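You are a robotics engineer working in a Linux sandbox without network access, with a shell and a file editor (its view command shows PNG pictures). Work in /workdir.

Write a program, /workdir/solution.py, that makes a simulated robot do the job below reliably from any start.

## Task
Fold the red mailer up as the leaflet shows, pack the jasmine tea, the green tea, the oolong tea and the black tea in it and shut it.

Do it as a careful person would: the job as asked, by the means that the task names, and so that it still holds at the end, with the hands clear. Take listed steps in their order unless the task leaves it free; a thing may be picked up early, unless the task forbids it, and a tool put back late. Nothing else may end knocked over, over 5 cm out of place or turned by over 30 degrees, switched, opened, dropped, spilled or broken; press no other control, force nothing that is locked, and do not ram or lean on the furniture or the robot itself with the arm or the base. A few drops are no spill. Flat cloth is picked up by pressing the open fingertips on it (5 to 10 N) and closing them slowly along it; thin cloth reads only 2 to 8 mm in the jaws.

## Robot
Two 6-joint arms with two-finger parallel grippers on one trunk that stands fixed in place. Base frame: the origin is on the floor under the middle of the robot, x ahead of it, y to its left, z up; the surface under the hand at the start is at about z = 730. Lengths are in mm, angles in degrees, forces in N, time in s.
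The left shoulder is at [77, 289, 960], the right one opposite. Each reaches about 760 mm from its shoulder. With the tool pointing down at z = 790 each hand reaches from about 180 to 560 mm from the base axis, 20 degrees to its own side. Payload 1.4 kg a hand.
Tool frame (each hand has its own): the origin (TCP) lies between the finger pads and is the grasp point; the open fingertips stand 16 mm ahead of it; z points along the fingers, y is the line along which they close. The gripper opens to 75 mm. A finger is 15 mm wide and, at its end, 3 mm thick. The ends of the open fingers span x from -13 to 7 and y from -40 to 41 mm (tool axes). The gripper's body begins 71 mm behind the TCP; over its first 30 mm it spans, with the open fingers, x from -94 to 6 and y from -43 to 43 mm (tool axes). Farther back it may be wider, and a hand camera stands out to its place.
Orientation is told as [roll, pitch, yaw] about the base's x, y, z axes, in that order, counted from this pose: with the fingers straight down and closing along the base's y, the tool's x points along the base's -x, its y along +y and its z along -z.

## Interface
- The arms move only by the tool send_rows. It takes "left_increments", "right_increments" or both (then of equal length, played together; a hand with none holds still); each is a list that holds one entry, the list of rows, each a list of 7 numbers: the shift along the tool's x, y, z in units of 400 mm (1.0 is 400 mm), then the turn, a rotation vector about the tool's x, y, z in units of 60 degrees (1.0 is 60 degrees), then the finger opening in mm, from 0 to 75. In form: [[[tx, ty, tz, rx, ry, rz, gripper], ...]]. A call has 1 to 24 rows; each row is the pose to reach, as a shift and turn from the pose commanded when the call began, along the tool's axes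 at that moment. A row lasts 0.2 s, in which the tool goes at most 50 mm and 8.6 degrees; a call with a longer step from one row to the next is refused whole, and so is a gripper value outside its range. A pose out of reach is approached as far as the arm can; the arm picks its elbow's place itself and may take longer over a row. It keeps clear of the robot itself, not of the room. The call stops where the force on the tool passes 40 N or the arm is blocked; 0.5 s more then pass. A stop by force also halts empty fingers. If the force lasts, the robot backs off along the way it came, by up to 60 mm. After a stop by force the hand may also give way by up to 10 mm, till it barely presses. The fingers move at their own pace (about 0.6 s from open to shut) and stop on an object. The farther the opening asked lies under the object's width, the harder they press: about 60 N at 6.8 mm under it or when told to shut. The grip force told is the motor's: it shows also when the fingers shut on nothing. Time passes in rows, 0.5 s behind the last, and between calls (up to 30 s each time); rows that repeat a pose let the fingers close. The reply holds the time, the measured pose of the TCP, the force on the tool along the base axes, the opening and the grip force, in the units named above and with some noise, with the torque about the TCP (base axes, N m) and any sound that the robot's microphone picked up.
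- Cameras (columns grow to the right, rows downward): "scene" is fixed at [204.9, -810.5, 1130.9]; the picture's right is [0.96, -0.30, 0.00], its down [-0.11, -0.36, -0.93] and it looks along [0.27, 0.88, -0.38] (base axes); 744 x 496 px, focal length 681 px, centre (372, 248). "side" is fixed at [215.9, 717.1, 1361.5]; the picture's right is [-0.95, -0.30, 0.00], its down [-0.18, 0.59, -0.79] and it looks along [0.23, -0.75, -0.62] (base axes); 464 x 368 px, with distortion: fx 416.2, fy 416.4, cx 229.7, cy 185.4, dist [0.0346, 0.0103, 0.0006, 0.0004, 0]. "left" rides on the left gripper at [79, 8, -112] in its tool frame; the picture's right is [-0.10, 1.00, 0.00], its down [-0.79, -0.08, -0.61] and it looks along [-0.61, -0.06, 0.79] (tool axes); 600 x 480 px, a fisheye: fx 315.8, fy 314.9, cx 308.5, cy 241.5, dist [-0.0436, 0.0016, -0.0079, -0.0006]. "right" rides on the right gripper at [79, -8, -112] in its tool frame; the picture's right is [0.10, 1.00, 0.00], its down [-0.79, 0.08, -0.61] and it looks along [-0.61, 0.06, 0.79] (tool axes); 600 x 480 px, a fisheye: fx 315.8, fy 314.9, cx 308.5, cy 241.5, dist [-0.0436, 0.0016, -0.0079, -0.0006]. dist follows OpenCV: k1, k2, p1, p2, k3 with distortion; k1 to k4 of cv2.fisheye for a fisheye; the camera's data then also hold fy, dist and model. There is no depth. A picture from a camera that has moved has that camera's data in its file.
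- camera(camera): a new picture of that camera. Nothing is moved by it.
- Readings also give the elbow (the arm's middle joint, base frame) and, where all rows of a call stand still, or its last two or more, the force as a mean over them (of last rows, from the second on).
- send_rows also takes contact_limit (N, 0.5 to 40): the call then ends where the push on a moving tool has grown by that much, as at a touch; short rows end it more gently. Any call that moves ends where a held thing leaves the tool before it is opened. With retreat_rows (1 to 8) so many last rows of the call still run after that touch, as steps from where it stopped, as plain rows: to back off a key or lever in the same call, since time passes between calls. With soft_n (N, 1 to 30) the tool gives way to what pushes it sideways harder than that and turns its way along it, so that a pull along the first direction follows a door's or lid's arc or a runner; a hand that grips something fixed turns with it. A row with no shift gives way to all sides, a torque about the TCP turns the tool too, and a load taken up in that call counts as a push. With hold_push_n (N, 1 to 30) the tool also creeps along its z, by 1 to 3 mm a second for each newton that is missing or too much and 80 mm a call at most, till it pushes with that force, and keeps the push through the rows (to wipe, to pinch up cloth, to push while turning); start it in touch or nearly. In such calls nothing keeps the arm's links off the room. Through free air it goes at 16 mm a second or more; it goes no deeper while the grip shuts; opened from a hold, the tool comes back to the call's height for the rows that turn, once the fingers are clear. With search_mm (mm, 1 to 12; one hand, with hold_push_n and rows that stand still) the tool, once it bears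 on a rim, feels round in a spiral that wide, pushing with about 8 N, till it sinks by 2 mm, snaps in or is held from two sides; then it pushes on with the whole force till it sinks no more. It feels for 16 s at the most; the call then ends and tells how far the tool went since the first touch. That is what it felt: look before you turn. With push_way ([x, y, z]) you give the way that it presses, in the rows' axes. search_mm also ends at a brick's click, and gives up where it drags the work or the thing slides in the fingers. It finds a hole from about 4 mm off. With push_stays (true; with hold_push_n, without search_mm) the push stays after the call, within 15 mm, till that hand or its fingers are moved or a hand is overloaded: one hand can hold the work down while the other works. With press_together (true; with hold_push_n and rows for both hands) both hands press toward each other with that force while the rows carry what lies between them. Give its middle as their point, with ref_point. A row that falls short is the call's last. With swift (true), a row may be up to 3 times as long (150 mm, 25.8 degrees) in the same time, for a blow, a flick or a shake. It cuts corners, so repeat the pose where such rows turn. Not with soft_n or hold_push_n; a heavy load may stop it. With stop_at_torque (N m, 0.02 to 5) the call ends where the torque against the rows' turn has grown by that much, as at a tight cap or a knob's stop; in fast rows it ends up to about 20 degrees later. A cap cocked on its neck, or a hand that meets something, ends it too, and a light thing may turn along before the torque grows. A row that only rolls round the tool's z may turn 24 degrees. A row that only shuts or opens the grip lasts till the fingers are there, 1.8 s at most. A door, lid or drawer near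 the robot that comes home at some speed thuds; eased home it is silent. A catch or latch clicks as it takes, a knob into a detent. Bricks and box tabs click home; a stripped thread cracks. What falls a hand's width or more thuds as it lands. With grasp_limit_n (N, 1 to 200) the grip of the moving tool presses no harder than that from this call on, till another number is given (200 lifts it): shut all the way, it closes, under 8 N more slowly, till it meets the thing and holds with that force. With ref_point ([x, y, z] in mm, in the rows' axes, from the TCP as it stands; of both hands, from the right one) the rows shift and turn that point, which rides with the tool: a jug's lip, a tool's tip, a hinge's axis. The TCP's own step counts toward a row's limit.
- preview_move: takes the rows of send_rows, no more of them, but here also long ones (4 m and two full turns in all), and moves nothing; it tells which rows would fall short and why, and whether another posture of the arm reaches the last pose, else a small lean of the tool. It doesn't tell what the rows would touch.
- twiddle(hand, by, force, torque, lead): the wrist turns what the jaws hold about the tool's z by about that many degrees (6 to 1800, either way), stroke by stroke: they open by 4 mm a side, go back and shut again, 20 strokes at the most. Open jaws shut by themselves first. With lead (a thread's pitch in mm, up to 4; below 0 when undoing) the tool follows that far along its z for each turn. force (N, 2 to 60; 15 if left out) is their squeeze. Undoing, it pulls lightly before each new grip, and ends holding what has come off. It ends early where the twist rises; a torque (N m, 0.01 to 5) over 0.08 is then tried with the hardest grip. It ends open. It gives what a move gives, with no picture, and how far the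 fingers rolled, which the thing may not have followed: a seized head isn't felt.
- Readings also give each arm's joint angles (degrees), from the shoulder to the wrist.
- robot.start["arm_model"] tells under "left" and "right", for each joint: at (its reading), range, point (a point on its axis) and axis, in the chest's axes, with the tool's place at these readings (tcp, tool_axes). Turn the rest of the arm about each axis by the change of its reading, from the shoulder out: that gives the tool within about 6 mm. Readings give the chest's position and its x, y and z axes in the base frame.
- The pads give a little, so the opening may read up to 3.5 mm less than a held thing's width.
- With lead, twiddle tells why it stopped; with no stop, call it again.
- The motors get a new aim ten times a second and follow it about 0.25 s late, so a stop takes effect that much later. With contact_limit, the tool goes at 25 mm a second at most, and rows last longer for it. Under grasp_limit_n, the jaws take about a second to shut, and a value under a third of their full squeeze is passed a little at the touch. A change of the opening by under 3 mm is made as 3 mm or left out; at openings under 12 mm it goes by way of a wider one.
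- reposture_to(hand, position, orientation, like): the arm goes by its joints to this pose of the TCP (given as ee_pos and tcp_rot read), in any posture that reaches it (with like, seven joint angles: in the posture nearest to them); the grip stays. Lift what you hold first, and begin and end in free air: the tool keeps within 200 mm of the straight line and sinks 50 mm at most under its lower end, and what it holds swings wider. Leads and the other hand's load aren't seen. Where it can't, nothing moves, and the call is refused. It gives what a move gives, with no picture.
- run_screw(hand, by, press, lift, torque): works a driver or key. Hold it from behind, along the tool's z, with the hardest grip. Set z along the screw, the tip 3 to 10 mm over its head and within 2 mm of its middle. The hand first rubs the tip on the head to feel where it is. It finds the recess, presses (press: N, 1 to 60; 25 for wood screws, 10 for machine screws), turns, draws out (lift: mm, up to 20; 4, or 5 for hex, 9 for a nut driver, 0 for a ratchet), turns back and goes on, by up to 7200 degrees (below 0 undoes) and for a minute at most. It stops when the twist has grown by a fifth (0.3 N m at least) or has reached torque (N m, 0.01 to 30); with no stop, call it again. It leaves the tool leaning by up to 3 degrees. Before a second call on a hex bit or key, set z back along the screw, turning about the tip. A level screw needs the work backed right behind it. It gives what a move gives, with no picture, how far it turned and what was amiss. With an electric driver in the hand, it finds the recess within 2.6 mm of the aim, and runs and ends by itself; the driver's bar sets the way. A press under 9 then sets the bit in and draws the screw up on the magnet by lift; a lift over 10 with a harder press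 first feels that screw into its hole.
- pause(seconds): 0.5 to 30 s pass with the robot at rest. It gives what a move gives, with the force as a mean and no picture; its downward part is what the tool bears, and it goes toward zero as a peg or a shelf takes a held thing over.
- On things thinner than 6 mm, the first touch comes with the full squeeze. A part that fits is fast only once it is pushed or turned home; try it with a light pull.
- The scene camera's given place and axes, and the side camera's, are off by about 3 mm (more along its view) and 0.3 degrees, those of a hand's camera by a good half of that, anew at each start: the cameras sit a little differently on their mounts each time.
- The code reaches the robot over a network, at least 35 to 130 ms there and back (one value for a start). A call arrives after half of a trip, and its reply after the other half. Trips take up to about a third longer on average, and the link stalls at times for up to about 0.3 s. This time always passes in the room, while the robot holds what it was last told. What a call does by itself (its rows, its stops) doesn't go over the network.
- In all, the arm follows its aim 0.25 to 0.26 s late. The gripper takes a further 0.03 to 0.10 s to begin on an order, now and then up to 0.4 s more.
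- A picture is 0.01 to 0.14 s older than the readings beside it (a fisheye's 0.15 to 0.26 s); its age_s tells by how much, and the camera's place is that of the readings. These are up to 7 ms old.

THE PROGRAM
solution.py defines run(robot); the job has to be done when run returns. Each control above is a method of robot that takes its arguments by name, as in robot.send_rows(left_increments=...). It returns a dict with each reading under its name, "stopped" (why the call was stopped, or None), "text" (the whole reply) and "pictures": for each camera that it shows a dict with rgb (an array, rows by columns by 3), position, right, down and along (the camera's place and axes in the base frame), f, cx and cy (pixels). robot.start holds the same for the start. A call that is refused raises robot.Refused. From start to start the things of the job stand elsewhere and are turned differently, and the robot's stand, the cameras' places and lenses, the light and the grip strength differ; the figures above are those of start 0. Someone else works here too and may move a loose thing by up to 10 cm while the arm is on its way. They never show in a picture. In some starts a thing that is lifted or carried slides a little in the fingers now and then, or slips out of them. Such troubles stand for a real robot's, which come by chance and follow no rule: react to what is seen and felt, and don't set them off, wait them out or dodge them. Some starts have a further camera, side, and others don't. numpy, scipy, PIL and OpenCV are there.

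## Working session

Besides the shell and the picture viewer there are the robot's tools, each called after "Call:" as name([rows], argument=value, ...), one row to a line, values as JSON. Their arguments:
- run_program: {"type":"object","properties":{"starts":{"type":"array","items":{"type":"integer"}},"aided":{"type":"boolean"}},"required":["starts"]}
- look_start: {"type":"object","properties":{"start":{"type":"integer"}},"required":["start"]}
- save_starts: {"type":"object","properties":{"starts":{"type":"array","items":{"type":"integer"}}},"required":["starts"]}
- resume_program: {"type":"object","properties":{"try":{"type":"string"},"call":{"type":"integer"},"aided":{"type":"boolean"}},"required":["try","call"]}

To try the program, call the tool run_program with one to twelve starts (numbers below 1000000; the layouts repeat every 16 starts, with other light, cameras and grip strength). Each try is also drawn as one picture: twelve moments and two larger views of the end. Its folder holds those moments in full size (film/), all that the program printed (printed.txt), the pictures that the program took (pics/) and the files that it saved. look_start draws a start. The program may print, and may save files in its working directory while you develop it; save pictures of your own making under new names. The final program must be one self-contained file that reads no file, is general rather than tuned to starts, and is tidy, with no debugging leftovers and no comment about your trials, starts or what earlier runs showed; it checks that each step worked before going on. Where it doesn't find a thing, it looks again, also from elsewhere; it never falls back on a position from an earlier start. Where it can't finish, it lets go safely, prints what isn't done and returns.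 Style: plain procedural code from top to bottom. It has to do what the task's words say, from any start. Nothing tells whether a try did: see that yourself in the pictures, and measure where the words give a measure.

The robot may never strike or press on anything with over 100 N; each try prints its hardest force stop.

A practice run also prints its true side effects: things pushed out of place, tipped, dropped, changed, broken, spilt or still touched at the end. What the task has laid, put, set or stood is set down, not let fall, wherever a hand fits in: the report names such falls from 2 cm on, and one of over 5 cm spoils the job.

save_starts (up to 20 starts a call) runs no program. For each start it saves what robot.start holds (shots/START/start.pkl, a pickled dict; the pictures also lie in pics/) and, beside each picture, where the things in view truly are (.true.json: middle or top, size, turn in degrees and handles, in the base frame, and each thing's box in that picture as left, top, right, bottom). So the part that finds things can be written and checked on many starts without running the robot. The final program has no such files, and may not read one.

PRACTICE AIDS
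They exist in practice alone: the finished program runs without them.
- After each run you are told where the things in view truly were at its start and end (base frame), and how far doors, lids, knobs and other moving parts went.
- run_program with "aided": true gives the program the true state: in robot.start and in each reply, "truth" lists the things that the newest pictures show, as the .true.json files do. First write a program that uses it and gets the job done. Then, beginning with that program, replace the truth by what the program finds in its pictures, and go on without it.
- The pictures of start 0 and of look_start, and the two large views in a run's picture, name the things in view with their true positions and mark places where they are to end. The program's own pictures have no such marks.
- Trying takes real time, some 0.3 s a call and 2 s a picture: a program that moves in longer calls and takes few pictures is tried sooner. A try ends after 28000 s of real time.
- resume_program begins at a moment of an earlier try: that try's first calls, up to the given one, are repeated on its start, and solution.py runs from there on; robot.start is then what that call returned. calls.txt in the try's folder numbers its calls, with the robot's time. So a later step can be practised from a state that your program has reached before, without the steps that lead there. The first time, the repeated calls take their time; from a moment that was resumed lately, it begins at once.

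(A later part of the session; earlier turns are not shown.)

```bash
cd /workdir && cat src/a_math.py src/b_model.py src/c_arm.py
```

```text
import re
from types import SimpleNamespace

import cv2
import numpy as np
from scipy.optimize import least_squares
from scipy.spatial.transform import Rotation

L, R = 'left', 'right'
HANDS = (L, R)
SIDE = {L: 1, R: -1}
OTHER = {L: R, R: L}
X, Y, Z = np.eye(3)
DOWN = np.diag([-1., 1, -1])
TIP = (2, 0, 16)
inv, norm = np.linalg.inv, np.linalg.norm
s = SimpleNamespace()


class Trouble(Exception):
    """A move could not be made as planned."""


# ---------------------------------------------------------------- poses

def rotm(axis, angle):
    K = np.array([[0, -axis[2], axis[1]], [axis[2], 0, -axis[0]], [-axis[1], axis[0], 0]])
    return np.eye(3) + np.sin(angle) * K + (1 - np.cos(angle)) * K @ K


def turn(axis, degrees):
    return rotm(axis, np.radians(degrees))


def rotvec(M):
    v = np.array([M[2, 1] - M[1, 2], M[0, 2] - M[2, 0], M[1, 0] - M[0, 1]]) / 2
    n = norm(v)
    return v if n < 1e-9 else v / n * np.arctan2(n, (np.trace(M[:3, :3]) - 1) / 2)


def unrotvec(v):
    n = norm(v)
    return rotm(v / n, n) if n > 1e-12 else np.eye(3)


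def rigid(p, rot=np.eye(3)):
    M = np.eye(4)
    M[:3, :3], M[:3, 3] = rot, p
    return M


def twist(x):
    return rigid(x[:3], unrotvec(x[3:]))


def square(rot):
    U, _, V = np.linalg.svd(rot)
    return U @ V


def apply(M, points):
    return np.asarray(points, float) @ M[:3, :3].T + M[:3, 3]


def between(A, B, t):
    return rigid(A[:3, 3] + (B[:3, 3] - A[:3, 3]) * t, A[:3, :3] @ unrotvec(rotvec(A[:3, :3].T @ B[:3, :3]) * t))


def apart(A, B):
    return norm(A[:3, 3] - B[:3, 3]), np.degrees(norm(rotvec(A[:3, :3].T @ B[:3, :3])))


def on_table(x, y, heading):
    return rigid([x, y, s.table], turn(Z, heading))


def heading(M):
    return np.degrees(np.arctan2(M[1, 0], M[0, 0]))


def wrap(degrees, period=360):
    return (degrees + period / 2) % period - period / 2


def cos(degrees):
    return np.cos(np.radians(degrees))


def sin(degrees):
    return np.sin(np.radians(degrees))


# ---------------------------------------------------------------- the mailer
# Its frame has the origin under the middle of the floor, x toward the lid and z up.
# A panel is (parent, point of its crease, direction away from the crease, outline when flat).

def mailer_panels():
    def whole(half):
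        return half + [(u, -v) for u, v in half[::-1]]

    panels = {
        'floor': (None, None, None, whole([(-56, 92), (56, 92)])),
        'front': ('floor', (-56, 0), (-1, 0), whole([(-56, 90), (-114.5, 90), (-114.5, 10), (-111.5, 7), (-104.5, 2)])),
        'back': ('floor', (56, 0), (1, 0), whole([(56, 90), (114.7, 90)])),
        'lid': ('back', (114.7, 0), (1, 0), whole([(114.7, 83.3), (224, 83.3)])),
        'tuck': ('lid', (224, 0), (1, 0), whole([(224, 78.5), (258, 78.5), (265, 77), (272, 72.5), (276, 66), (277.5, 58)]))}
    ear = [(59, 89), (112.5, 89), (111, 116), (97, 141.3), (62, 141.3), (59, 138)]
    wing = [(118.5, 82), (120, 93), (125, 103), (135, 114), (148, 123.5), (163, 132.5), (202.5, 132.5), (218.5, 84), (218.5, 82)]
    for side, g in SIDE.items():
        for name, parent, crease, outline in (
                ('front ear', 'front', 89, [(-u, v) for u, v in ear]),
                ('back ear', 'back', 89, ear),
                ('outer', 'floor', 92, [(-57, 92), (57, 92), (57, 150.5), (-57, 150.5)]),
                ('top', side + ' outer', 150.5, [(-55, 150.5), (55, 150.5), (55, 156.3), (-55, 156.3)]),
                ('inner', side + ' top', 156.3, [(-53.5, 156.3), (53.5, 156.3), (50.7, 213.3), (-50.7, 213.3)]),
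                ('wing', 'lid', 82, wing)):
            panels[f'{side} {name}'] = (parent, (0, g * crease), (0, g), [(u, g * v) for u, v in outline])
    return panels


def flat_maps():
    """Maps of the flat blank, a pixel to the mm: which panel lies there, and how far each panel is."""
    label = np.full((900, 900), 255, np.uint8)
    far = []
    for k, panel in enumerate(PANELS.values()):
        mask = np.zeros((900, 900), np.uint8)
        cv2.fillPoly(mask, [np.int32((np.array(panel[3])[:, ::-1] + 450) * 16)], 1, shift=4)
        label[mask > 0] = k
        far.append(cv2.distanceTransform(1 - mask, cv2.DIST_L2, 5))
    return label, np.array(far)


def rim_points():
    """Points round every panel: panel number, place, outward normal, and whether the card is cut there."""
    out = []
    for k, panel in enumerate(PANELS.values()):
        A = np.array(panel[3], float)
        B = np.roll(A, -1, 0)
        sense = np.sign((A[:, 0] * B[:, 1] - A[:, 1] * B[:, 0]).sum())
        for a, b in zip(A, B):
            count = int(norm(b - a) / 5)
            n = np.array([b[1] - a[1], a[0] - b[0]]) * sense / norm(b - a)
            for t in (np.arange(count) + .5) / max(count, 1):
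                p = a + (b - a) * t
                out.append([k, *p, 1, *n, 0, LABEL[tuple(np.int32(p + n * 1.4 + 450.5))] in (255, k)])
    out = np.array(out)
    return out[:, 0].astype(int), out[:, 1:4], out[:, 4:7], out[:, 7] > 0


PANELS = mailer_panels()
NAMES = list(PANELS)
LABEL, FAR = flat_maps()
RIM_PANEL, RIM_POINT, RIM_NORMAL, RIM_CUT = rim_points()
CREASE = dict(front=1.6, back=1.6, lid=1.5, tuck=1.4, ear=.47, wing=.9, outer=1)  # N mm to the degree
TEA = np.array([46., 70, 20])


def folded(angles):
    """For each panel the transform from the flat blank to where these crease angles put it."""
    out = {}
    for name, (parent, p, d, _) in PANELS.items():
        out[name] = out[parent] if parent else np.eye(4)
        if parent and angles.get(name):
            rot, p = turn([d[1], -d[0], 0], angles[name]), np.array([*p, 1.])
            out[name] = out[parent] @ rigid(p - rot @ p, rot)
    return np.array(list(out.values()))


def carried(name, angles):
    return folded(angles)[NAMES.index(name)]


def card_distance(points, folds):
    """Distance from each point (mailer frame) to each panel."""
    q = (points[None] - folds[:, None, :3, 3]) @ folds[:, :3, :3]
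    i = np.clip(q[..., :2] + 450.5, 0, 899).astype(int)
    return np.hypot(FAR[np.arange(len(folds))[:, None], i[..., 0], i[..., 1]], q[..., 2] - 1) - 1


# ---------------------------------------------------------------- the arms

JOINTS = [0, 1, 3, 4, 5, 6]
STIFFNESS = np.array([80, 80, 80, 10, 10, 10.])
PLAY = np.radians([.18, 0, 0, 0, .13, .1])
SAG = np.radians([0, 0, .1, .3, .1, 0])
FINGER = np.array([(5.5, 14.5), (-1.5, 14.5), (5, 5), (-10, 5), (4, -5), (-8, -5), (-18, -5), (3, -15), (-12, -15), (-26, -15),
                   (2, -27), (-18, -27), (-38, -27), (0, -39), (-25, -39), (-55, -39), (-2, -51), (-25, -51), (-50, -51),
                   (-75, -48), (-95, -51)])
PALM = np.array([(x, y, -76, 16) for x in (-80, -56, -32, -8) for y in (-30, 0, 30)] + [(-72, 0, -98, 18)]
                + [(-44, 0, z, 31) for z in (-100, -125, -150)] + [(15, 0, -122, 8), (45, 0, -122, 8), (85, 0, -120, 22)])


def read_chain(start, h):
    m = start['arm_model'][h]
    chest = rigid(np.round(start['chest position']), square(np.array(start['chest axes']).T))
    axes = np.array(m['axis'])[JOINTS] @ chest[:3, :3].T
    return SimpleNamespace(zero=np.radians(m['at'])[JOINTS], points=apply(chest, m['point'])[JOINTS],
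                           axes=axes / norm(axes, axis=1)[:, None],
                           tool=chest @ rigid(m['tcp'], square(np.array(m['tool_axes']).T)))


def corrected(chain, offsets, base):
    return SimpleNamespace(zero=chain.zero - offsets, points=apply(base, chain.points),
                           axes=chain.axes @ base[:3, :3].T, tool=base @ chain.tool)


def forward(chain, q):
    """Tool pose, and the places and directions of the joint axes."""
    rot, shift, points, axes = np.eye(3), np.zeros(3), [], []
    for axis, point, angle in zip(chain.axes, chain.points, q - chain.zero):
        axes.append(rot @ axis)
        points.append(rot @ point + shift)
        step = rotm(axis, angle)
        shift = shift + rot @ (point - step @ point)
        rot = rot @ step
    return rigid(shift, rot) @ chain.tool, np.array(points), np.array(axes)


def jacobian(chain, q):
    M, points, axes = forward(chain, q)
    return M, np.vstack([np.cross(axes, M[:3, 3] - points).T, axes.T])


def inverse(chain, M, q):
    """Joint angles near q for the tool pose M; None where there are none."""
    weight = np.array([1, 1, 1, 200, 200, 200.])
    for _ in range(30):
        F, J = jacobian(chain, q)
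        e = np.r_[M[:3, 3] - F[:3, 3], rotvec(M[:3, :3] @ F[:3, :3].T)] * weight
        if np.abs(e).max() < .02:
            return q
        J = J * weight[:, None]
        d = np.linalg.solve(J.T @ J + np.eye(6) * 4, J.T @ e)
        q = q + d * min(1, .4 / np.abs(d).max())
    return None


def gravity(chain, q):
    """Torque (N m) of the arm's weight about each joint."""
    M, P, axes = forward(chain, q)
    centres = np.array([(P[1] + P[2]) / 2, (P[2] + P[3]) / 2, P[4], M[:3] @ [-35, 0, -110, 1]])
    masses = np.array([1.2, 1, .8, 1]) * (np.arange(6)[:, None] <= [1, 2, 3, 5])
    return -np.cross(axes, masses @ centres - masses.sum(1)[:, None] * P)[:, 2] / 102


def spare(a, q):
    """Degrees left to the nearest joint limit."""
    return -99 if q is None else np.degrees(np.minimum(q - a.range[:, 0], a.range[:, 1] - q)).min()


def posture(h, M):
    """Joint angles for the true tool pose M, in the arm's usual posture."""
    a = s.arm[h]
    wrist = M[:3] @ [-44, 0, -150, 1] - a.read.points[0]
    q = np.radians([0, 35, 95, 45, 90, 0])
    q[0] = -np.arctan2(wrist[1], wrist[0])
    F, _, axes = forward(a.true, q)
    q[5] = np.clip(rotvec(M[:3, :3] @ F[:3, :3].T) @ axes[5], -2, 2)
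    return inverse(a.true, M, q)


def hand_balls(gap):
    """Balls (x, y, z, radius) that fill the gripper and its camera, in the tool frame."""
    r = np.minimum((3 + (14.5 - FINGER[:, 1]) * .28) / 2, np.interp(FINGER[:, 0], [-95, -50], [6, 11]))
    rails = [(x, g * max(54 - gap / 2, 30), -78, 8) for x in (-6, -82) for g in (-1, 1)]
    return np.vstack([np.c_[FINGER[:, 0], g * (gap / 2 + r), FINGER[:, 1], r] for g in (-1, 1)] + [PALM, rails])


def arm_balls(chain, q, gap):
    M, P, axes = forward(chain, q)
    hand = hand_balls(gap)
    out = axes[4] * np.sign(axes[4] @ (P[4] - P[5]))
    links = [(*(P[4] + out * k), 31) for k in (-35, -5, 20)] + [(*((P[3] + P[4]) / 2), 35)]
    links += [(*(P[3] + (P[2] - P[3]) * k), 42) for k in np.linspace(0, 1, 6)]
    return np.vstack([np.c_[apply(M, hand[:, :3]), hand[:, 3]], links])


def balls_now(h):
    a = s.arm[h]
    return arm_balls(a.true, a.q, a.gap)


def ball_gap(A, B):
    return (norm(A[:, None, :3] - B[None, :, :3], axis=2) - A[:, None, 3] - B[None, :, 3]).min()


def room(balls, other, folds):
    """Distances from an arm to the other arm, the robot's stand, the leaflet, the table, the mailer and the teas."""
    p, r = balls[:, :3], balls[:, 3]
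    height = p[:, 2] - s.table
    out = {'arm': ball_gap(balls, other) - 10,
           'stand': (np.hypot(np.maximum(p[:, 0] - 170, 0), np.maximum(p[:, 2] - 850, 0)) - r).min(),
           'leaflet': (650 + .4 * height - p[:, 0] - r).min(),
           'table': (height - r).min(),
           'mailer': (card_distance(apply(inv(s.box), p), folds) - r).min()}
    for name, place in s.teas.items():
        out[name] = (norm(np.maximum(np.abs(apply(inv(place), p) - [0, 0, 10]) - TEA / 2, 0), axis=1) - r).min()
    return out


# ---------------------------------------------------------------- talking to the robot

def reading(reply, h):
    rot = Rotation.from_euler('xyz', reply[h + '_tcp_rot'], degrees=True).as_matrix()
    return rigid(reply[h + '_ee_pos'], rot @ DOWN)


def camera_pose(picture):
    return rigid(picture['position'], square(np.stack([picture[k] for k in ('right', 'down', 'along')], 1)))


def note(reply):
    """Keep the reply, and where the joints truly stand, with their play and sag."""
    s.reply = reply
    s.heard += reply['text'].lower().count('click')
    for h, a in s.arm.items():
        rough = np.radians(reply[h + '_joint angles'])[JOINTS]
        q = inverse(a.read, reading(reply, h), rough)
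        q = rough if q is None else q
        a.play = np.clip(a.play - (q - a.motors), -PLAY, PLAY)
        a.motors = q
        a.q = q + a.play + SAG * gravity(a.read, q)


def call(name, **arguments):
    try:
        reply = getattr(s.robot, name)(**arguments)
    except s.robot.Refused as refusal:
        raise Trouble(f'{name} was refused: {refusal}')
    if name != 'camera':
        note(reply)
    return reply


def tool(h):
    return forward(s.arm[h].true, s.arm[h].q)[0]


def tip(h, point=TIP):
    """Where a point of the tool is, in the mailer's frame."""
    return apply(inv(s.box) @ tool(h), point)


def rest(h, lift=0):
    """Drop the push of a hand and make its commanded pose known again."""
    a = s.arm[h]
    M = rigid([0, 0, lift]) @ reading(s.reply, h)
    call('reposture_to', hand=h, position=M[:3, 3].tolist(),
         orientation=Rotation.from_matrix(M[:3, :3] @ DOWN).as_euler('xyz', degrees=True).tolist())
    a.command, a.aim, a.aim_q, a.force, a.way, a.lost = M, tool(h), a.q, np.zeros(3), np.zeros(6), False


def begin(robot):
    start = robot.start
    s.robot, s.arm, s.heard, s.table, s.angles, s.teas, s.sightings = robot, {}, 0, 730., {}, {}, []
    s.fixed = {c: camera_pose(p) for c, p in start['pictures'].items() if c not in HANDS}
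    for h in HANDS:
        chain, mount = read_chain(start, h), inv(reading(start, h)) @ camera_pose(start['pictures'][h])
        s.arm[h] = SimpleNamespace(read=chain, true=chain, range=np.radians(start['arm_model'][h]['range'])[JOINTS],
                                   motors=np.radians(start[h + '_joint angles'])[JOINTS], play=np.zeros(6),
                                   gap=start[h + '_finger_gap'], holds=None, told_mount=mount, mount=mount)
    note(start)
    for h in HANDS:
        rest(h)


def send(plans, **options):
    """Turn planned joint angles into rows and send them."""
    poses = [{h: (forward(s.arm[h].read, row.told)[0], row.gap) for h, row in zip(plans, rows)} for rows in zip(*plans.values())]
    while poses:
        rows, last = [], {h: s.arm[h].command for h in plans}
        for i, pose in enumerate(poses):
            parts = int(max(max(np.divide(apart(last[h], pose[h][0]), (48, 8.3))) for h in plans)) + 1
            rows += [(i + (k + 1) // parts, {h: (between(last[h], M, (k + 1) / parts), gap) for h, (M, gap) in pose.items()})
                     for k in range(parts)]
            last = {h: pose[h][0] for h in plans}
        rows, arguments = rows[:24], {}
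        for h in plans:
            steps = [(inv(s.arm[h].command) @ row[h][0], row[h][1]) for _, row in rows]
            arguments[h + '_increments'] = [[[*(D[:3, 3] / 400).tolist(), *(np.degrees(rotvec(D)) / 60).tolist(), float(gap)]
                                             for D, gap in steps]]
        reply = call('send_rows', **arguments, **options)
        parted = re.search(r'stopped in row (\d+).*left the tool', reply['text'])
        done, end = rows[min(int(parted[1]), len(rows)) - 1 if parted else -1]
        for h in plans:
            s.arm[h].command, s.arm[h].gap = reading(reply, h) if parted else end[h][0], end[h][1]
        if 'short by' in reply['text'] or reply['stopped'] and (not parted or any(s.arm[h].holds for h in plans)):
            for h in plans:
                s.arm[h].lost = True
            raise Trouble(f"the move ended early: {reply['stopped'] or 'out of reach'}")
        poses = poses[min(done, len(poses) - 1) if parted else done:]


def plan(h, path, gaps=None, forces=None, hold=1, lever=(0, 0, 0)):
    """Commands that lead the tool through true poses: they run ahead by the joints' friction and by the push wanted."""
    a = s.arm[h]
    count = len(path)

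    def per_row(value, now):
        value = np.array(now if value is None else value, float)
        if value.ndim == np.ndim(now):
            value = np.linspace(now, value, count + 1)[1:]
        return list(value) + [value[-1]] * (count + hold - len(value))

    q, rows = a.aim_q, []
    since, way = q if a.force.any() else a.q, a.way
    for i, (M, gap, force) in enumerate(zip(list(path) + [path[-1]] * hold, per_row(gaps, a.gap), per_row(forces, a.force))):
        q = inverse(a.true, M, q)
        if q is None:
            raise Trouble(f'the {h} hand cannot reach that far')
        moving = np.abs(q - since) > np.radians(.12)
        way = np.where(moving, np.sign(q - since), way * (.6 if i < count else 1))
        since = np.where(moving, q, since)
        load = gravity(a.true, q)
        friction = np.radians([.4, .35, .3, .9, .95, 1] + np.abs(load) * [0, .1, .11, .25, 1, 0])
        wrench = np.r_[force, np.cross(M[:3, :3] @ lever, force)]
        told = q - SAG * load + way * (friction + PLAY) + jacobian(a.true, q)[1].T @ wrench / 1000 / STIFFNESS
        if spare(a, told) < 1.2:
            raise Trouble(f'the {h} arm is at a joint limit')
        rows.append(SimpleNamespace(aim=M, q=q, told=told, gap=gap, force=force, way=way))
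    return rows


def play(plans, **options):
    """Run the plans of one hand or of both."""
    for i in range(len(next(iter(plans.values())))):
        true, told = [], []
        for h, a in s.arm.items():
            row = plans[h][i] if h in plans else SimpleNamespace(q=a.q, told=a.motors, gap=a.gap)
            true.append(arm_balls(a.true, row.q, row.gap))
            told.append(arm_balls(a.read, row.told, row.gap))
        if min(ball_gap(*true), ball_gap(*told) + 15) < 3:
            raise Trouble('the hands would meet')
    send(plans, **options)
    for h, rows in plans.items():
        a, end = s.arm[h], rows[-1]
        a.aim, a.aim_q, a.force, a.way = end.aim, end.q, end.force, end.way


def follow(h, path, gaps=None, forces=None, hold=1, lever=(0, 0, 0), **options):
    play({h: plan(h, path, gaps, forces, hold, lever)}, **options)


def go(h, *poses, step=30, gap=None, force=None, hold=1, **options):
    """Straight moves through the poses, at most step mm to a row."""
    path, A = [], s.arm[h].aim
    for B in poses:
        count = int(max(np.divide(apart(A, B), (step, 6)))) + 1
        path += [between(A, B, (i + 1) / count) for i in range(count)]
        A = B
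    follow(h, path, gap, force, hold, **options)


def backed(M, back=0, up=0):
    """The tool pose M drawn back along the fingers and lifted."""
    return rigid([0, 0, up]) @ M @ rigid([0, 0, -back])


def travel(h, M, gap=None, hold=2):
    """A free move to M by way of the joints, round whatever is known to be in the way."""
    a = s.arm[h]
    gap = a.gap if gap is None else gap
    other, folds = balls_now(OTHER[h]), folded(s.angles)
    first, last = a.aim_q, posture(h, M)
    if spare(a, last) < 3:
        raise Trouble(f'the {h} hand cannot take that pose')

    def free(q):
        return np.array(list(room(arm_balls(a.true, q, max(gap, a.gap)), other, folds).values()))

    def leg(p, q, step):
        count = int(max(np.divide(apart(forward(a.true, p)[0], forward(a.true, q)[0]), (step, step / 6)).max(),
                        np.degrees(np.abs(q - p).max()) * 6 / step)) + 1
        return list(np.linspace(p, q, count + 1)[1:])

    ends = [(forward(a.true, q)[0], free(q)) for q in (first, last)]

    def passable(p, q):
        for k in leg(p, q, 18)[::-1]:
            here = forward(a.true, k)[0]
            need = np.minimum(20, np.min([gaps - 2 + .1 * apart(end, here)[0] for end, gaps in ends], 0))
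            if (free(k) < need).any():
                return False
        return True

    def detours(end):
        poses = [backed(end, back, up) for back, up in ((0, 30), (40, 0), (20, 60), (80, 0), (50, 110), (120, 40), (0, 170))]
        return [q for q in (posture(h, P) for P in poses) if spare(a, q) > 4]

    route = [first, last]
    if not passable(first, last):
        outs = [first] + [q for q in detours(ends[0][0]) if passable(first, q)]
        ins = [last] + [q for q in detours(ends[1][0]) if passable(q, last)]
        pairs = sorted(((p, q) for p in outs for q in ins), key=lambda pq: norm(pq[0] - first) + norm(pq[1] - last))
        route = next(([first, p, q, last] for p, q in pairs if passable(p, q)), None)
        for height in (900, 970):
            for y in (150, 300, 420):
                via = posture(h, rigid([360, SIDE[h] * y, height], turn(Y, -20) @ DOWN)) if route is None else None
                p = None if via is None else next((p for p in outs if passable(p, via)), None)
                q = None if p is None else next((q for q in ins if passable(via, q)), None)
                route = route if q is None else [first, p, via, q, last]
        if route is None:
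            raise Trouble(f'no free way for the {h} hand')
    joints = [k for p, q in zip(route, route[1:]) if p is not q for k in leg(p, q, 40) + [q]]
    follow(h, [forward(a.true, q)[0] for q in joints], gap, np.zeros(3), hold)


def attitude(h, yaw=0, pitch=0, lean=0):
    """Yaw turns the fingers' sloping side inward, pitch points them toward that side, lean points them inward."""
    return turn(Z, -SIDE[h] * yaw) @ turn(Y, -pitch) @ turn(X, -SIDE[h] * lean)


def at(p, rot, point=TIP, frame=None):
    """The tool pose that has the given point of the tool at p of the mailer's frame."""
    rot = rot @ DOWN
    return (s.box if frame is None else frame) @ rigid(np.array(p, float) - rot @ point, rot)


def pointing(azimuth, tilt, spin=0):
    """The fingers tilted from straight down toward an azimuth, after a spin about the vertical."""
    return turn(Z, azimuth) @ turn(Y, -tilt) @ turn(Z, spin - azimuth)



def grasp(name, along, reach, slant=0, toe=1):
    """The tool round a panel of the flat blank: the tips reach mm from its crease, the fingers slanted along the crease."""
    _, p, d, _ = PANELS[name]
    d = np.array([*d, 0.])
    e = np.abs(np.cross(Z, d))
    x, z = -toe * (e * cos(slant) + d * sin(slant)), e * sin(slant) - d * cos(slant)
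    rot = np.stack([x, np.cross(z, x), z], 1)
    return rigid([*p, 1] + d * reach + e * along - rot @ TIP, rot)
```

```bash
cd /workdir && cat src/d_see.py src/e_job.py
```

```text
# ---------------------------------------------------------------- seeing

def lens(picture, slope):
    """Distance from the picture's centre, in focal lengths, of a ray at this angle from the axis."""
    k = picture.get('dist')
    if picture.get('model') == 'fisheye':
        t = slope ** 2
        return slope * (1 + t * (k[0] + t * (k[1] + t * (k[2] + t * k[3]))))
    r = np.tan(np.minimum(slope, 1.2))
    return r if k is None else r * (1 + r ** 2 * (k[0] + r ** 2 * (k[1] + r ** 2 * k[4])))


def project(picture, camera, points):
    q = (points - camera[:3, 3]) @ camera[:3, :3]
    r = np.hypot(q[..., 0], q[..., 1]) + 1e-9
    scale = lens(picture, np.minimum(np.arctan2(r, q[..., 2]), 1.5)) / r
    return q[..., :2] * scale[..., None] * [picture['f'], picture.get('fy', picture['f'])] + [picture['cx'], picture['cy']]


def sample(image, pixels, outside=0):
    pixels = np.clip(pixels, -50, 2000).astype(np.float32)
    return cv2.remap(image, pixels[..., 0], pixels[..., 1], cv2.INTER_LINEAR, borderValue=outside)


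def in_view(picture, pixels):
    height, width = picture['rgb'].shape[:2]
    inside = (pixels > 6).all(-1) & (pixels < [width - 7, height - 7]).all(-1)
    return inside & ((norm(pixels - [picture['cx'], picture['cy']], axis=-1) < 290) | (picture.get('model') != 'fisheye'))


def hidden(eye, points, balls, margin):
    """Which of the points the balls hide from the eye."""
    ray = points - eye
    length = norm(ray, axis=1)[:, None]
    centre = balls[:, :3] - eye
    along = ray / length @ centre.T
    near = norm(centre, axis=1)
    size = balls[:, 3] * 1.3 + margin + near * .02
    return ((near > size + 25) & (along > 0) & (along < length + balls[:, 3]) & (near ** 2 - along ** 2 < size ** 2)).any(1)


def snap(name, picture=None):
    """A picture with its camera's true pose, its redness, and the balls of the arms that may hide things."""
    picture = picture or call('camera', camera=name)['pictures'][name]
    rgb = picture['rgb'].astype(np.float32)
    red, green = rgb[..., 0], rgb[..., 1]
    camera = tool(name) @ s.arm[name].mount if name in HANDS else s.fixed[name]
    return SimpleNamespace(name=name, picture=picture, camera=camera, rgb=rgb, strength=red - 1.2 * green,
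                           red=np.clip(((red - green) / (red + green + 8) - .2) / .22, 0, 1),
                           balls=np.vstack([balls_now(h) for h in HANDS]))


def cast(eye, rays, folds):
    """How far each ray runs (in lengths of itself) till it meets card; all in the mailer's frame."""
    origin = ((eye - folds[:, :3, 3])[:, None] @ folds[:, :3, :3])
    way = rays[None] @ folds[:, :3, :3]
    run = (1 - origin[..., 2]) / np.where(np.abs(way[..., 2]) < 1e-9, 1e-9, way[..., 2])
    i = np.clip(origin[..., :2] + way[..., :2] * run[..., None] + 450.5, 0, 899).astype(int)
    met = (LABEL[i[..., 0], i[..., 1]] == np.arange(len(folds))[:, None]) & (run > 0)
    return np.where(met, run, np.inf).min(0)


def rim_in(folds, panel, points):
    return np.einsum('nij,nj->ni', folds[panel, :3, :3], points) + folds[panel, :3, 3]


def visible_rims(view, camera, box, folds):
    """The rim points that this view should show, as outlines against the background or as cut edges before other card."""
    local = inv(box) @ camera
    eye, axes = local[:3, 3], folds[RIM_PANEL, :3, :3]
    place = rim_in(folds, RIM_PANEL, RIM_POINT)
    ray = place - eye
    depth = norm(ray, axis=1)[:, None]
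    outward = np.einsum('nij,nj->ni', axes, RIM_NORMAL)
    across = np.cross(ray, np.cross(outward, axes[:, :, 2]))
    across /= norm(across, axis=1)[:, None] + 1e-9
    across *= np.where((across * outward).sum(1) < 0, -1, 1)[:, None] * depth / view.picture['f']
    facing = -(ray * axes[:, :, 2]).sum(1) / depth[:, 0]
    behind = np.minimum(cast(eye, ray + 4 * across, folds), cast(eye, ray + 8 * across, folds))
    seen = (cast(eye, ray, folds) > 1 - 3 / depth[:, 0]) & in_view(view.picture, project(view.picture, local, place))
    seen &= ~hidden(camera[:3, 3], apply(box, place), view.balls, 2)
    outline = seen & np.isinf(behind) & np.isfinite(cast(eye, ray - 4 * across, folds))
    ridge = seen & ~outline & RIM_CUT & (behind > 1 + 8 / depth[:, 0]) & (-(ray * outward).sum(1) > .4 * depth[:, 0])
    ridge &= depth[:, 0] < 1.1 * view.picture['f']
    k = np.flatnonzero(outline | ridge)
    points = RIM_POINT[k] + (np.sign(facing[k]) * outline[k])[:, None] * Z
    pixels = project(view.picture, local, rim_in(folds, RIM_PANEL[k], points))
    along = project(view.picture, local, place[k] + np.cross(outward, axes[:, :, 2])[k]) - project(view.picture, local, place[k])
    normal = along[:, ::-1] * [1, -1] / (norm(along, axis=1)[:, None] + 1e-9)
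    normal *= np.sign(((project(view.picture, local, place[k] + across[k]) - project(view.picture, local, place[k])) * normal).sum(1))[:, None]
    return SimpleNamespace(panel=RIM_PANEL[k], points=points, pixels=pixels, normal=normal, ridge=ridge[k],
                           spacing=np.minimum(1, norm(along, axis=1)))


def match_rims(view, rims, reach):
    """Search up to reach pixels across each rim for where it really is."""
    steps = np.arange(-reach - 3, reach + 3.1, .5)
    across = rims.pixels[:, None] + rims.normal[:, None] * steps[None, :, None]
    red, strength = sample(view.red, across), sample(view.strength, across)
    inside, outside = strength[:, :-12], strength[:, 12:]
    drop = (strength[:, 4:-8] - strength[:, 8:-4]) / (np.abs(inside) + 10) * red[:, :-12] * (1 - np.minimum(red[:, 10:-2], red[:, 12:]))
    dip = (np.minimum(inside, outside) - strength[:, 6:-6]) / (np.abs(inside + outside) / 2 + 10) * red[:, :-12] * red[:, 12:]
    score = np.where(rims.ridge[:, None], dip, drop)
    best = (score * np.exp(-.5 * (steps[6:-6] / reach) ** 2)).argmax(1)
    rows = np.arange(len(best))
    near = np.clip(best[:, None] + np.arange(-2, 3), 0, score.shape[1] - 1)
    weight = np.maximum(score[rows[:, None], near], 0) ** 2 + 1e-9
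    rims.found = score[rows, best] > .14
    rims.target = rims.pixels + rims.normal * ((steps[6:-6][near] * weight).sum(1) / weight.sum(1))[:, None]


def fit_mailer(views, box, angles, place_sd, angle_sd, camera_sd, reaches):
    """Fit the mailer's place, the named crease angles and a small error of each camera to the rims in the pictures."""
    names = list(angle_sd)
    sd = np.r_[place_sd, [angle_sd[n] for n in names], np.tile(np.repeat(camera_sd, 3) * np.repeat([1, np.pi / 180], 3), len(views))]
    shared = 3 + len(names)

    def state(x):
        x = x * sd
        return (rigid([x[0], x[1], 0]) @ box @ rigid([0, 0, 0], turn(Z, x[2])),
                {**angles, **{n: angles.get(n, 0) + d for n, d in zip(names, x[3:])}},
                [v.camera @ twist(x[shared + 6 * i:shared + 6 * i + 6]) for i, v in enumerate(views)])

    def misses(x):
        place, bent, cameras = state(x)
        folds = folded(bent)
        return np.concatenate([((project(v.picture, inv(place) @ c, rim_in(folds, r.panel, r.points)) - r.target) * r.normal).sum(1)
                               for v, c, r in zip(views, cameras, rims)])

    x = np.zeros(len(sd))
    for reach in reaches:
        place, bent, cameras = state(x)
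        rims = [visible_rims(v, c, place, folded(bent)) for v, c in zip(views, cameras)]
        scale = np.concatenate([np.full(len(r.panel), reach if v.name in HANDS else max(3, reach / 2)) for v, r in zip(views, rims)])
        if len(scale) < 10:
            return SimpleNamespace(box=box, angles=angles, cameras=cameras, quality=0, count=0, cov=np.diag(sd ** 2), sd=angle_sd, agree={})
        for v, r in zip(views, rims):
            r.found, r.target = np.zeros(0, bool), np.zeros((0, 2))
            if len(r.panel):
                match_rims(v, r, reach if v.name in HANDS else max(3, reach // 2))
        found, spacing, panel = (np.concatenate([getattr(r, key) for r in rims]) for key in ('found', 'spacing', 'panel'))
        e = misses(x)
        J = np.stack([(misses(x + d) - e) / 1e-3 for d in np.eye(len(x)) * 1e-3], 1)
        change = np.zeros(len(x))
        for _ in range(6):
            left = e + J @ change
            weight = found * spacing / ((scale / 3) ** 2 + left ** 2) / 2
            H = J.T @ (J * weight[:, None]) + np.eye(len(x))
            change = -np.linalg.solve(H, J.T @ (weight * e) + x)
        x = x + change
    place, bent, cameras = state(x)
    good = found & (np.abs(misses(x)) < 2)
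    cov = inv(H) * np.outer(sd, sd)
    return SimpleNamespace(box=place, angles=bent, cameras=cameras, quality=good.mean(), count=good.sum(), cov=cov,
                           sd={n: cov[3 + i, 3 + i] ** .5 for i, n in enumerate(names)},
                           agree={n: (good[panel == k].sum(), (panel == k).sum()) for k, n in enumerate(NAMES)})


def top_view(view, image, height, step=4):
    """An image of a view laid out on a level plane ahead of the robot; NaN where the view does not show it."""
    grid = np.stack(np.meshgrid(np.arange(0, 960., step), np.arange(-720, 720., step), [height], indexing='ij'), -1)[:, :, 0]
    pixels = project(view.picture, view.camera, grid)
    out = sample(image, pixels)
    out[~in_view(view.picture, pixels) | hidden(view.camera[:3, 3], grid.reshape(-1, 3), view.balls, 8).reshape(grid.shape[:2])] = np.nan
    return out


def find_blank(views):
    """The place of the flat blank that explains most of the red in the views, and the share of it that is seen."""
    votes = np.array([top_view(v, v.red * 2 - 1, s.table) for v in views])
    votes = (np.nansum(votes, 0) / np.maximum(1, np.isfinite(votes).sum(0))).astype(np.float32)
    shape = (LABEL < 255) - .7 * ((LABEL == 255) & (FAR.min(0) < 24))
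    best = (-1, None)
    for angle in range(0, 360, 4):
        offsets = np.stack(np.meshgrid(*[np.arange(-80, 81.) * 4] * 2, indexing='ij'), -1) @ turn(Z, angle)[:2, :2]
        i = np.clip(offsets + 450.5, 0, 899).astype(int)
        score = cv2.filter2D(votes, -1, shape[i[..., 0], i[..., 1]].astype(np.float32), borderType=cv2.BORDER_CONSTANT)[45:165]
        row, column = np.unravel_index(score.argmax(), score.shape)
        if score.max() > best[0]:
            best = (score.max(), on_table((row + 45) * 4, column * 4 - 720, angle))
    return best[1], best[0] * 16 / np.abs(shape).sum()


def sight(name):
    """Measure where a camera is over the flat blank, for the calibration."""
    view = snap(name)
    known = sum(seen[0] == name for seen in s.sightings) > 1 or name not in HANDS
    fit = fit_mailer([view], s.box, {}, (.01, .01, .01), {}, (10, 4), (16, 10, 6, 4, 3) if known else (44, 36, 28, 20, 14, 10, 6, 4, 3))
    if fit.quality < .7 or fit.count < 70:
        return False
    noise = np.diag(np.repeat([.6, .003], 3) ** 2) + fit.cov[3:, 3:]
    s.sightings.append((name, s.arm[name].q if name in HANDS else camera_pose(view.picture), inv(s.box) @ fit.cameras[0],
                        inv(np.linalg.cholesky(noise))))
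    return True


def calibrate():
    """Joint offsets, base and camera mount of each arm, the fixed cameras and the blank's place, from all sightings."""
    sd = np.r_[[.035] * 6, [2] * 3, [.007] * 3, [1.5] * 3, [.003] * 3]

    def model(h, x):
        a, x = s.arm[h], x * sd
        foot = rigid(a.read.points[0])
        return corrected(a.read, x[:6], foot @ twist(x[6:12]) @ inv(foot)), a.told_mount @ twist(x[12:])

    def place(x):
        return rigid(x[36:39]) @ s.box @ rigid([0, 0, 0], turn(Z, x[39]))

    def errors(x):
        models = {L: model(L, x[:18]), R: model(R, x[18:36])}
        out = [x[:36], x[36:] / 20]
        for name, where, seen, whiten in s.sightings:
            told = forward(models[name][0], where)[0] @ models[name][1] if name in HANDS else where
            D = inv(place(x) @ seen) @ told
            e = np.r_[D[:3, 3], rotvec(D)]
            out.append(whiten @ e if name in HANDS else e / [4, 4, 8, .007, .007, .007])
        return np.concatenate(out)

    x = least_squares(errors, np.zeros(40), loss='soft_l1', f_scale=2, ftol=1e-4).x
    s.box = place(x)
    s.table = s.box[2, 3]
    for h, part in zip(HANDS, (x[:18], x[18:36])):
        a = s.arm[h]
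        a.true, a.mount = model(h, part)
        a.aim = forward(a.true, a.aim_q)[0]
    for name, _, seen, _ in s.sightings:
        if name not in HANDS:
            s.fixed[name] = s.box @ seen
    return np.abs(errors(x)[40:]).max()


# ---------------------------------------------------------------- basic moves

def park(h):
    travel(h, rigid([340, SIDE[h] * 390, 930], turn(Y, -20) @ turn(X, -SIDE[h] * 20) @ DOWN))


def press(h, p, rot, gap=70, force=20):
    """Hold the card down with both fingertips."""
    travel(h, at([*p, 25], rot), gap)
    go(h, at([*p, 3], rot), step=8)
    go(h, s.arm[h].aim, force=-Z * force, hold=2)


def unpress(h):
    go(h, backed(s.arm[h].aim, up=8), force=np.zeros(3), hold=0)
    go(h, backed(s.arm[h].aim, up=22), hold=0)


def grip(h, force):
    go(h, s.arm[h].aim, gap=[0], hold=3, grasp_limit_n=force)
    return s.reply[h + '_finger_gap']


def survey(cameras, place=(4, 4, 2), bent=None, reaches=(12, 8, 6, 4, 3)):
    """Look, and bring the mailer's place and the named creases (name: how unsure) up to date."""
    fit = fit_mailer([snap(c) for c in cameras], s.box, s.angles, place, bent or {}, (1, .3), reaches)
    s.box, s.angles = fit.box, fit.angles
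    return fit


def curl(side, degrees):
    return {side + ' top': degrees / 2, side + ' inner': degrees / 2}


def wrench(h, foot, inward, width, rot, rolls, push=20, squeeze=8):
    """Crease a flat flap with one hand: a fingertip pins the card at foot and the other finger lifts the flap's edge."""
    axis, side = np.cross(Z, inward), np.sign((rot @ DOWN)[:, 1] @ inward)
    foot, shift = np.array([*foot, 2.]), np.zeros(3)

    def pose(roll, gap, up=0):
        return at(foot + shift + Z * up, turn(axis, roll) @ rot, (5, side * gap / 2, 16))

    travel(h, pose(0, 72, 25), 72)
    for top in rolls:
        for _ in range(3):
            go(h, pose(-1.6, 72, -1), step=8, gap=[72])
            go(h, pose(-1.6, 72), force=-push * Z, lever=(2, side * 28, 16), hold=2)
            miss = (tip(h, (5, side * 36, 16)) - foot) * [1, 1, 0]
            shift -= miss * .8
            trace('open', h, (5, side * 36, 16))
            if abs(miss @ inward) < 3 and norm(miss) < 9:
                break
            go(h, pose(0, 72, 6), force=[np.zeros(3)])
        shift += miss * .8
        go(h, pose(-1.6, width), gap=[0], lever=(2, side * 28, 16), hold=5, grasp_limit_n=squeeze)
        for roll in (top / 2, top):
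            gap = s.reply[h + '_finger_gap']
            if gap < .55 * width:
                break
            go(h, pose(roll, gap), lever=(5, side * gap / 2, 16), hold=0)
        trace('top', h, (5, side * (s.reply[h + '_finger_gap'] / 2 + 1), 16))
        go(h, pose(roll, 72, 3), gap=[72], force=np.zeros(3), hold=2)
        shift -= miss * .8
        go(h, pose(0, 72, 6), hold=0)


def sprung(most):
    """Where a crease comes to rest after it has been bent that far."""
    return max(0, .58 * (most - 15))


def arc(name, along, radius, keys, point=TIP):
    """Tool poses that lead a point of the tool along a panel's outer face as it turns; keys are (angle, attitude)."""
    _, p, d, _ = PANELS[name]
    spot = np.array([*p, -1.]) + np.array([*d, 0]) * radius + np.abs([d[1], d[0], 0]) * along
    poses, forces = [], []
    for (a, A), (b, B) in zip(keys, keys[1:]):
        count = int(max(abs(b - a) / 11, np.degrees(norm(rotvec(A.T @ B))) / 6)) + 1
        for t in np.arange(len(poses) > 0, count + 1) / count:
            angle = a + (b - a) * t
            C = carried(name, {**s.angles, name: angle})
            spring = max(0, angle - max(s.angles.get(name, 0), sprung(max(k for k, _ in keys) if b < a else angle)))
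            poses.append(at(apply(C, spot), A @ unrotvec(rotvec(A.T @ B) * t), point))
            forces.append(s.box[:3, :3] @ C[:3, 2] * CREASE[name.split()[-1]] * spring / radius)
    return poses, forces


def overfold(h, name, along, radius, keys, point=TIP):
    """Push a panel over with a fingertip, far enough for its crease to stay upright, and let it come back."""
    poses, forces = arc(name, along, radius, keys, point)
    top = int(np.argmax(norm(forces, axis=1))) + 1
    follow(h, poses[:top], forces=forces[:top], lever=point, hold=1)
    trace('over', h, point)
    follow(h, poses[top:], forces=forces[top:], lever=point, hold=0)
    s.angles[name] = sprung(max(k for k, _ in keys))


def mixed(first, last, t):
    return {n: first.get(n, 0) * (1 - t) + last.get(n, first.get(n, 0)) * t for n in {**first, **last}}


def clear_of_table(M, gap, height=8):
    """The tool pose M, lifted so far that the open hand keeps that height above the table."""
    balls = hand_balls(gap)
    return backed(M, up=max(0, s.table + height - (apply(M, balls[:, :3])[:, 2] - balls[:, 3]).min()))


def take(h, name, G, angles, way, gap=36, force=40):
    """Bring the open jaws round a panel from the given way (mailer frame) and grip it; the creases then stand at angles."""
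    M = s.box @ carried(name, {**s.angles, **angles}) @ G
    inside = clear_of_table(M, gap)
    outside = rigid(s.box[:3, :3] @ way) @ inside
    travel(h, backed(outside, up=15), gap)
    go(h, backed(outside, up=3), inside, step=10, hold=2)
    trace('take', h)
    go(h, inside, gap=[0], hold=1, grasp_limit_n=force)
    go(h, M, hold=1)
    s.angles.update(angles)
    s.arm[h].holds = name, G
    trace('took', h)


def swing(hands, angles, box=None, hold=1, down=0):
    """Bend creases to these angles, and slide the mailer to box, by the panels that the hands hold."""
    box = s.box if box is None else box
    bend = sum(abs(v - s.angles.get(n, 0)) for n, v in angles.items())
    count = int(max(bend / 7, *np.divide(apart(s.box, box), (20, 4)))) + 1
    plans = {}
    for h in hands:
        name, G = s.arm[h].holds
        path = [between(s.box, box, t) @ carried(name, mixed(s.angles, angles, t)) @ G for t in np.arange(1, count + 1) / count]
        plans[h] = plan(h, path, forces=[-Z * down], hold=hold)
    play(plans)
    s.box = box
    s.angles.update(angles)
    trace('swung', h)


def anchor(h, force=9):
    """Press the side that the hand holds down on the table."""
    go(h, s.arm[h].aim, force=-Z * force, lever=(2, 0, 42), hold=2)


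def regrip(h, G, force):
    """Loosen the jaws, turn them on the panel to the grasp G and grip again."""
    name = s.arm[h].holds[0]
    go(h, s.arm[h].aim, gap=[12], hold=0)
    B = s.box @ carried(name, s.angles) @ G
    shift = rigid(TIP)
    follow(h, [between(s.arm[h].aim @ shift, B @ shift, t) @ inv(shift) for t in np.arange(1, 9) / 8])
    grip(h, force)
    s.arm[h].holds = name, G


def let_go(h, way, gap=40):
    """Open the jaws and draw them away (mailer frame)."""
    s.arm[h].holds = None
    go(h, s.arm[h].aim, gap=[gap], force=np.zeros(3), hold=1)
    go(h, rigid(s.box[:3, :3] @ way) @ s.arm[h].aim, step=15, hold=0)


def trace(*what):
    pass


# ---------------------------------------------------------------- the steps

def find_and_calibrate():
    s.box, _ = find_blank([snap(c, s.robot.start['pictures'][c]) for c in s.fixed])
    for h in HANDS:
        park(h)
    views = [snap(c) for c in s.fixed]
    s.box = fit_mailer(views, find_blank(views)[0], {}, (10, 10, 4), {}, (3, .3), (12, 8, 6, 6)).box
    for c in s.fixed:
        sight(c)
    for h in HANDS:
        for x, y, z, yaw, pitch, lean in ((430, 150, 860, -10, 15, 40), (440, 60, 830, 10, 20, 0), (400, -20, 820, 45, 40, 5),
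                                          (330, 60, 830, 95, 5, 0), (430, 70, 810, 90, 42, -5), (450, 140, 810, 30, 0, 25)):
            travel(h, at([x, SIDE[h] * y, z], attitude(h, yaw, pitch, lean), frame=np.eye(4)), 60, hold=3)
            if sight(h) and len(s.sightings) % 2 == 0:
                calibrate()
        park(h)
    return calibrate()
```

```bash
cd /workdir && cat dev.py; cat tmp/dryc.py; cat tmp/feas.py; cat tmp/tune.py
```

```text
"development helpers: checkpoints, truth, dry runs"
import pickle,sys,os,time,traceback
import core
from core import *
np.set_printoptions(precision=1,suppress=True,linewidth=200)
s.n=0; s.truth={}; s.dry=False; s.verbose=False
SHORT={'front wall':'front','back wall':'back','tuck flap':'tuck'}
def short(n):
    n=n[len('red mailer '):]
    return SHORT.get(n,n.replace(' wall top',' top').replace(' wall','').replace('lid wing','wing'))
def take_truth(r):
    for t in r.get('truth') or []: s.truth[t['name']]=t; t['call']=s.n
_call=core.call
def call(name,**kw):
    if s.dry: return None
    s.n+=1
    try: r=_call(name,**kw)
    except Trouble: raise
    take_truth(r)
    if name!='camera':
        for l in r['text'].split('\n'):
            if not (l.startswith(('left_','right_','clock','chest')) or 'allow a turn' in l): print('  !',s.n,l)
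    return r
core.call=call
def save(name):
    if s.dry: return
    pickle.dump({k:v for k,v in s.__dict__.items() if k not in('robot','reply','dry','verbose')},open(name+'.pkl','wb')); print('CHECKPOINT',name,'call',s.n)
def load(robot,f):
    s.__dict__.update(pickle.load(open(f,'rb'))); s.robot=robot; s.reply=robot.start
def true_angles(): return {short(n):t['now'] for n,t in s.truth.items() if 'now' in t}
def true_box():
    m=s.truth['red mailer']; return on_table(*m['centre'][:2],m['yaw']+90)
def true_teas(): return {n:rigid([*t['centre'][:2],t['centre'][2]-10],turn(Z,t['yaw'])) for n,t in s.truth.items() if n.endswith(' tea')}
def state(tag=''):
    if s.dry: return print(tag)
    m=s.truth.get('red mailer')
    if m: print(tag,'T',*np.int32(m['centre'][:2]),int(wrap(m['yaw']+90)),m.get('tilt') or '',' '.join('%s%s%d'%(''.join(w[0] for w in short(n).split()) if ' ' in short(n) else short(n),'=' if t['call']==s.n else '~',round(t['now'])) for n,t in s.truth.items() if abs(t.get('now',0))>1))
def look(tag,*cams):
    for c in cams or ('scene',): call('camera',camera=c)
    state(tag)
def show(tag,h,point=TIP):
    if s.dry: return
    a=s.arm[h]; M=inv(s.box)@tool(h); A=inv(s.box)@a.aim; t=np.r_[point,1]
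    print(tag,h[0],'tip',M[:3]@t,'err',(M-A)[:3]@t,np.degrees(rotvec(M[:3,:3]@A[:3,:3].T)).round(),'F',s.reply[h+'_wrist_force'],'g',s.reply[h+'_finger_gap'],end=' '); state()
def guarded(main):
    def run(robot):
        try: main(robot)
        except Trouble as e: print('ERR',e,[(f.name,f.lineno) for f in traceback.extract_tb(sys.exc_info()[2])][1:]); look('end',L,R,'scene')
    return run
def make_dry():
    s.dry=True
    def send(plans,**kw):
        for h,rows in plans.items():
            a=s.arm[h]; worst={}; m=99; other=balls_now(OTHER[h]); F=folded(s.angles); j3=999
            for r in rows:
                m=min(m,spare(a,r.told)); j3=min(j3,np.degrees(r.q[2]))
                b=arm_balls(a.true,r.q,r.gap)
                for k,v in room(b[b[:,3]>4],other,F).items(): worst[k]=min(worst.get(k,999),v)
            a.q=a.motors=r.q; a.gap=r.gap
            st=[f for f in traceback.extract_stack() if f.name not in('send','follow','go','travel','play')][-2:]
            bad={k:round(v) for k,v in worst.items() if v<{'table':2,'mailer':-7}.get(k,12)}
            if m<8 or j3<48 or bad or s.verbose: print('   ',*[f'{f.name}:{f.lineno}' for f in st],h,'marg %.0f'%m,np.degrees(r.q).round(),bad)
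    core.send=send
    def rest(h,lift=0):
        a=s.arm[h]; a.command=forward(a.read,a.motors)[0]; a.aim,a.aim_q,a.force,a.way,a.lost=tool(h),a.q,np.zeros(3),np.zeros(6),False
    core.rest=rest; globals()['rest']=rest
    s.dry_gap=True

def trace(tag,h=None,point=TIP):
    if s.dry: return
    if h: print(tag,h[0],tip(h,point),'g',s.reply[h+'_finger_gap'],s.reply[h+'_gripper_force'],'F',s.reply[h+'_wrist_force'],end=' ')
    state('' if h else tag)
core.trace=trace
_survey=core.survey
def survey(cameras,*a,**k):
    if s.dry: return
    fit=_survey(cameras,*a,**k)
    print('survey',s.box[:2,3],'%.1f q %.2f n %d'%(heading(s.box),fit.quality,fit.count),{n:'%.0f+-%.0f'%(s.angles[n],v) for n,v in fit.sd.items()},end=' '); state(); return fit
core.survey=survey
import sys; sys.path.insert(0,'/workdir')
import dev,pickle; dev.make_dry()
from dev import s
s.verbose=len(sys.argv)>1
import solution
class R: start=pickle.load(open('/workdir/shots/6/start.pkl','rb'))
solution.run(R)
import sys; sys.path.insert(0,'/workdir/tmp')
from opt import *
import itertools
def score(h,steps,skip=(),rmin=3.2,other=None):
    "steps: (pose in mailer frame, angles, gap). returns margin, clearance, what, index"
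    a=s.arm[h]; q=None; m=99; c=(99,'',0); mi=0
    for i,(M,ang,gap) in enumerate(steps):
        M=s.box@M
        q=posture(h,M) if q is None else inverse(a.true,M,q)
        k=spare(a,q)
        if q is not None: k=min(k,np.degrees(q[2])-35)
        if k<m: m=k; mi=(i,None if q is None else int(np.minimum(q-a.range[:,0],a.range[:,1]-q).argmin())+1)
        if q is None: return m,mi,c
        b=arm_balls(a.true,q,gap); fing=(np.arange(len(b))<42)[b[:,3]>rmin]; b=b[b[:,3]>rmin]; P=apply(inv(s.box),b[:,:3])
        D=card_distance(P,folded(ang))-b[:,3]; D[np.ix_([n in skip for n in NAMES],fing)]=99
        d=dict(zip(NAMES,D.min(1))); d['tab']=(P[:,2]-b[:,3]).min()
        d['plat']=(np.hypot(np.maximum(b[:,0]-170,0),np.maximum(b[:,2]-850,0))-b[:,3]).min()-8
        d['leaf']=(650+.4*P[:,2]-b[:,0]-b[:,3]).min()-8
        if other is not None: d['arm']=ball_gap(b,other)-10
        for n,v in d.items():
            if (n!='tab' or n not in skip) and v<c[0]: c=(round(float(v),1),n,i)
    return round(float(m),1),mi,c
def swingsteps(name,G,keys,base={},gap=2):
    return [(carried(name,{**base,**k})@G,{**base,**k},gap) for k in keys]
def wrenchsteps(foot,inward,rot,rolls=(0,20,38)):
    axis=np.cross(Z,inward); side=np.sign((rot@DOWN)[:,1]@inward)
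    return [(at([*foot,2],turn(axis,r)@rot,(5,side*g/2,16),np.eye(4)),{},g) for r,g in zip(rolls,(72,55,45))]

def balls(h,M,gap=2):
    q=posture(h,s.box@M); return None if q is None else arm_balls(s.arm[h].true,q,gap)
def val(r): return min(r[0]-3,r[2][0]*1.0+3)

def best(c): 
    r=max(c,key=lambda t:val(t[0])); return '%d %s %s'%(val(r[0]),r[1:],r[0][2][1:] if r[0][0]-3>r[0][2][0]+3 else r[0][1])
from f8 import *
def posecost(h,M,A,gap,name,other,q=None,cap=20):
    a=s.arm[h]; W=s.box@M
    q=posture(h,W) if q is None else inverse(a.true,W,q)
    if q is None: return None,{'ik':-60}
    d={'joint':spare(a,q)-4,'reach':(np.degrees(q[2])-40)*.8}
    b=arm_balls(a.true,q,gap); fing=np.arange(len(b))<42; P=apply(inv(s.box),b[:,:3])
    F=folded(A); D=card_distance(P,F)-b[:,3]
    k=NAMES.index(name)
    loc=apply(inv(F[k]),P); D[k]=np.where(fing,np.where(b[:,3]>3.3,D[k]*2+14,99),D[k])
    D[:,fing]+=np.clip(10-b[fing,3]*1.2,0,8)
    i=D.min(1).argmin(); d[NAMES[i]]=D.min()
    d['tab']=(P[:,2]-b[:,3]+np.where(b[:,3]<4,8,0)).min()
    d['plat']=(np.hypot(np.maximum(b[:,0]-170,0),np.maximum(b[:,2]-850,0))-b[:,3]).min()-8
    d['leaf']=(650+.4*P[:,2]-b[:,0]-b[:,3]).min()-8
    if other is not None: d['arm']=ball_gap(b,other)-15
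    return q,d
def pathcost(h,name,along,r,table,base,other,gap=0,point=TIP,show=False):
    _,p,dd,_=PANELS[name]; spot=np.array([*p,-1.])+np.array([*dd,0])*r+np.abs([dd[1],dd[0],0])*along
    keys=[(a,pointing(*k)) for a,k in table]; q=None; c=0; worst=(99,)
    for (a,A),(b,B) in zip(keys,keys[1:]):
        rot=np.degrees(norm(rotvec(A.T@B))); c+=(rot/60)**2
        for t in ((0,.34,.67,1) if q is None else (.34,.67,1)):
            ang={**base,name:a+(b-a)*t}
            q,d=posecost(h,at(apply(carried(name,ang),spot),A@unrotvec(rotvec(A.T@B)*t),point,I),ang,gap,name,other,q)
            c+=sum(np.exp(np.minimum(-(v-12)/5,12)) for v in d.values())
            k=min(d,key=d.get); worst=min(worst,(round(float(d[k]),1),k,round(ang[name])))
            if q is None: return 1e7,worst
    return c,worst
def tune(h,name,along,r,table,base,other,gap=0,point=TIP):
    x=np.array([k for _,k in table],float); angs=[a for a,_ in table]
    f=lambda x:pathcost(h,name,along,r,list(zip(angs,x)),base,other,gap,point)
    c,w=f(x)
    for step in (15,15,10,5,5):
        for i in range(len(x)):
            for j in range(3):
                for sg in (1,-1):
                    y=x.copy(); y[i,j]+=sg*step
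                    if not 0<=y[i,1]<=60: continue
                    c2,w2=f(y)
                    if c2<c: x,c,w=y,c2,w2; break
    return round(c,1),w,[(a,tuple(int(v) for v in k)) for a,k in zip(angs,x)]
```

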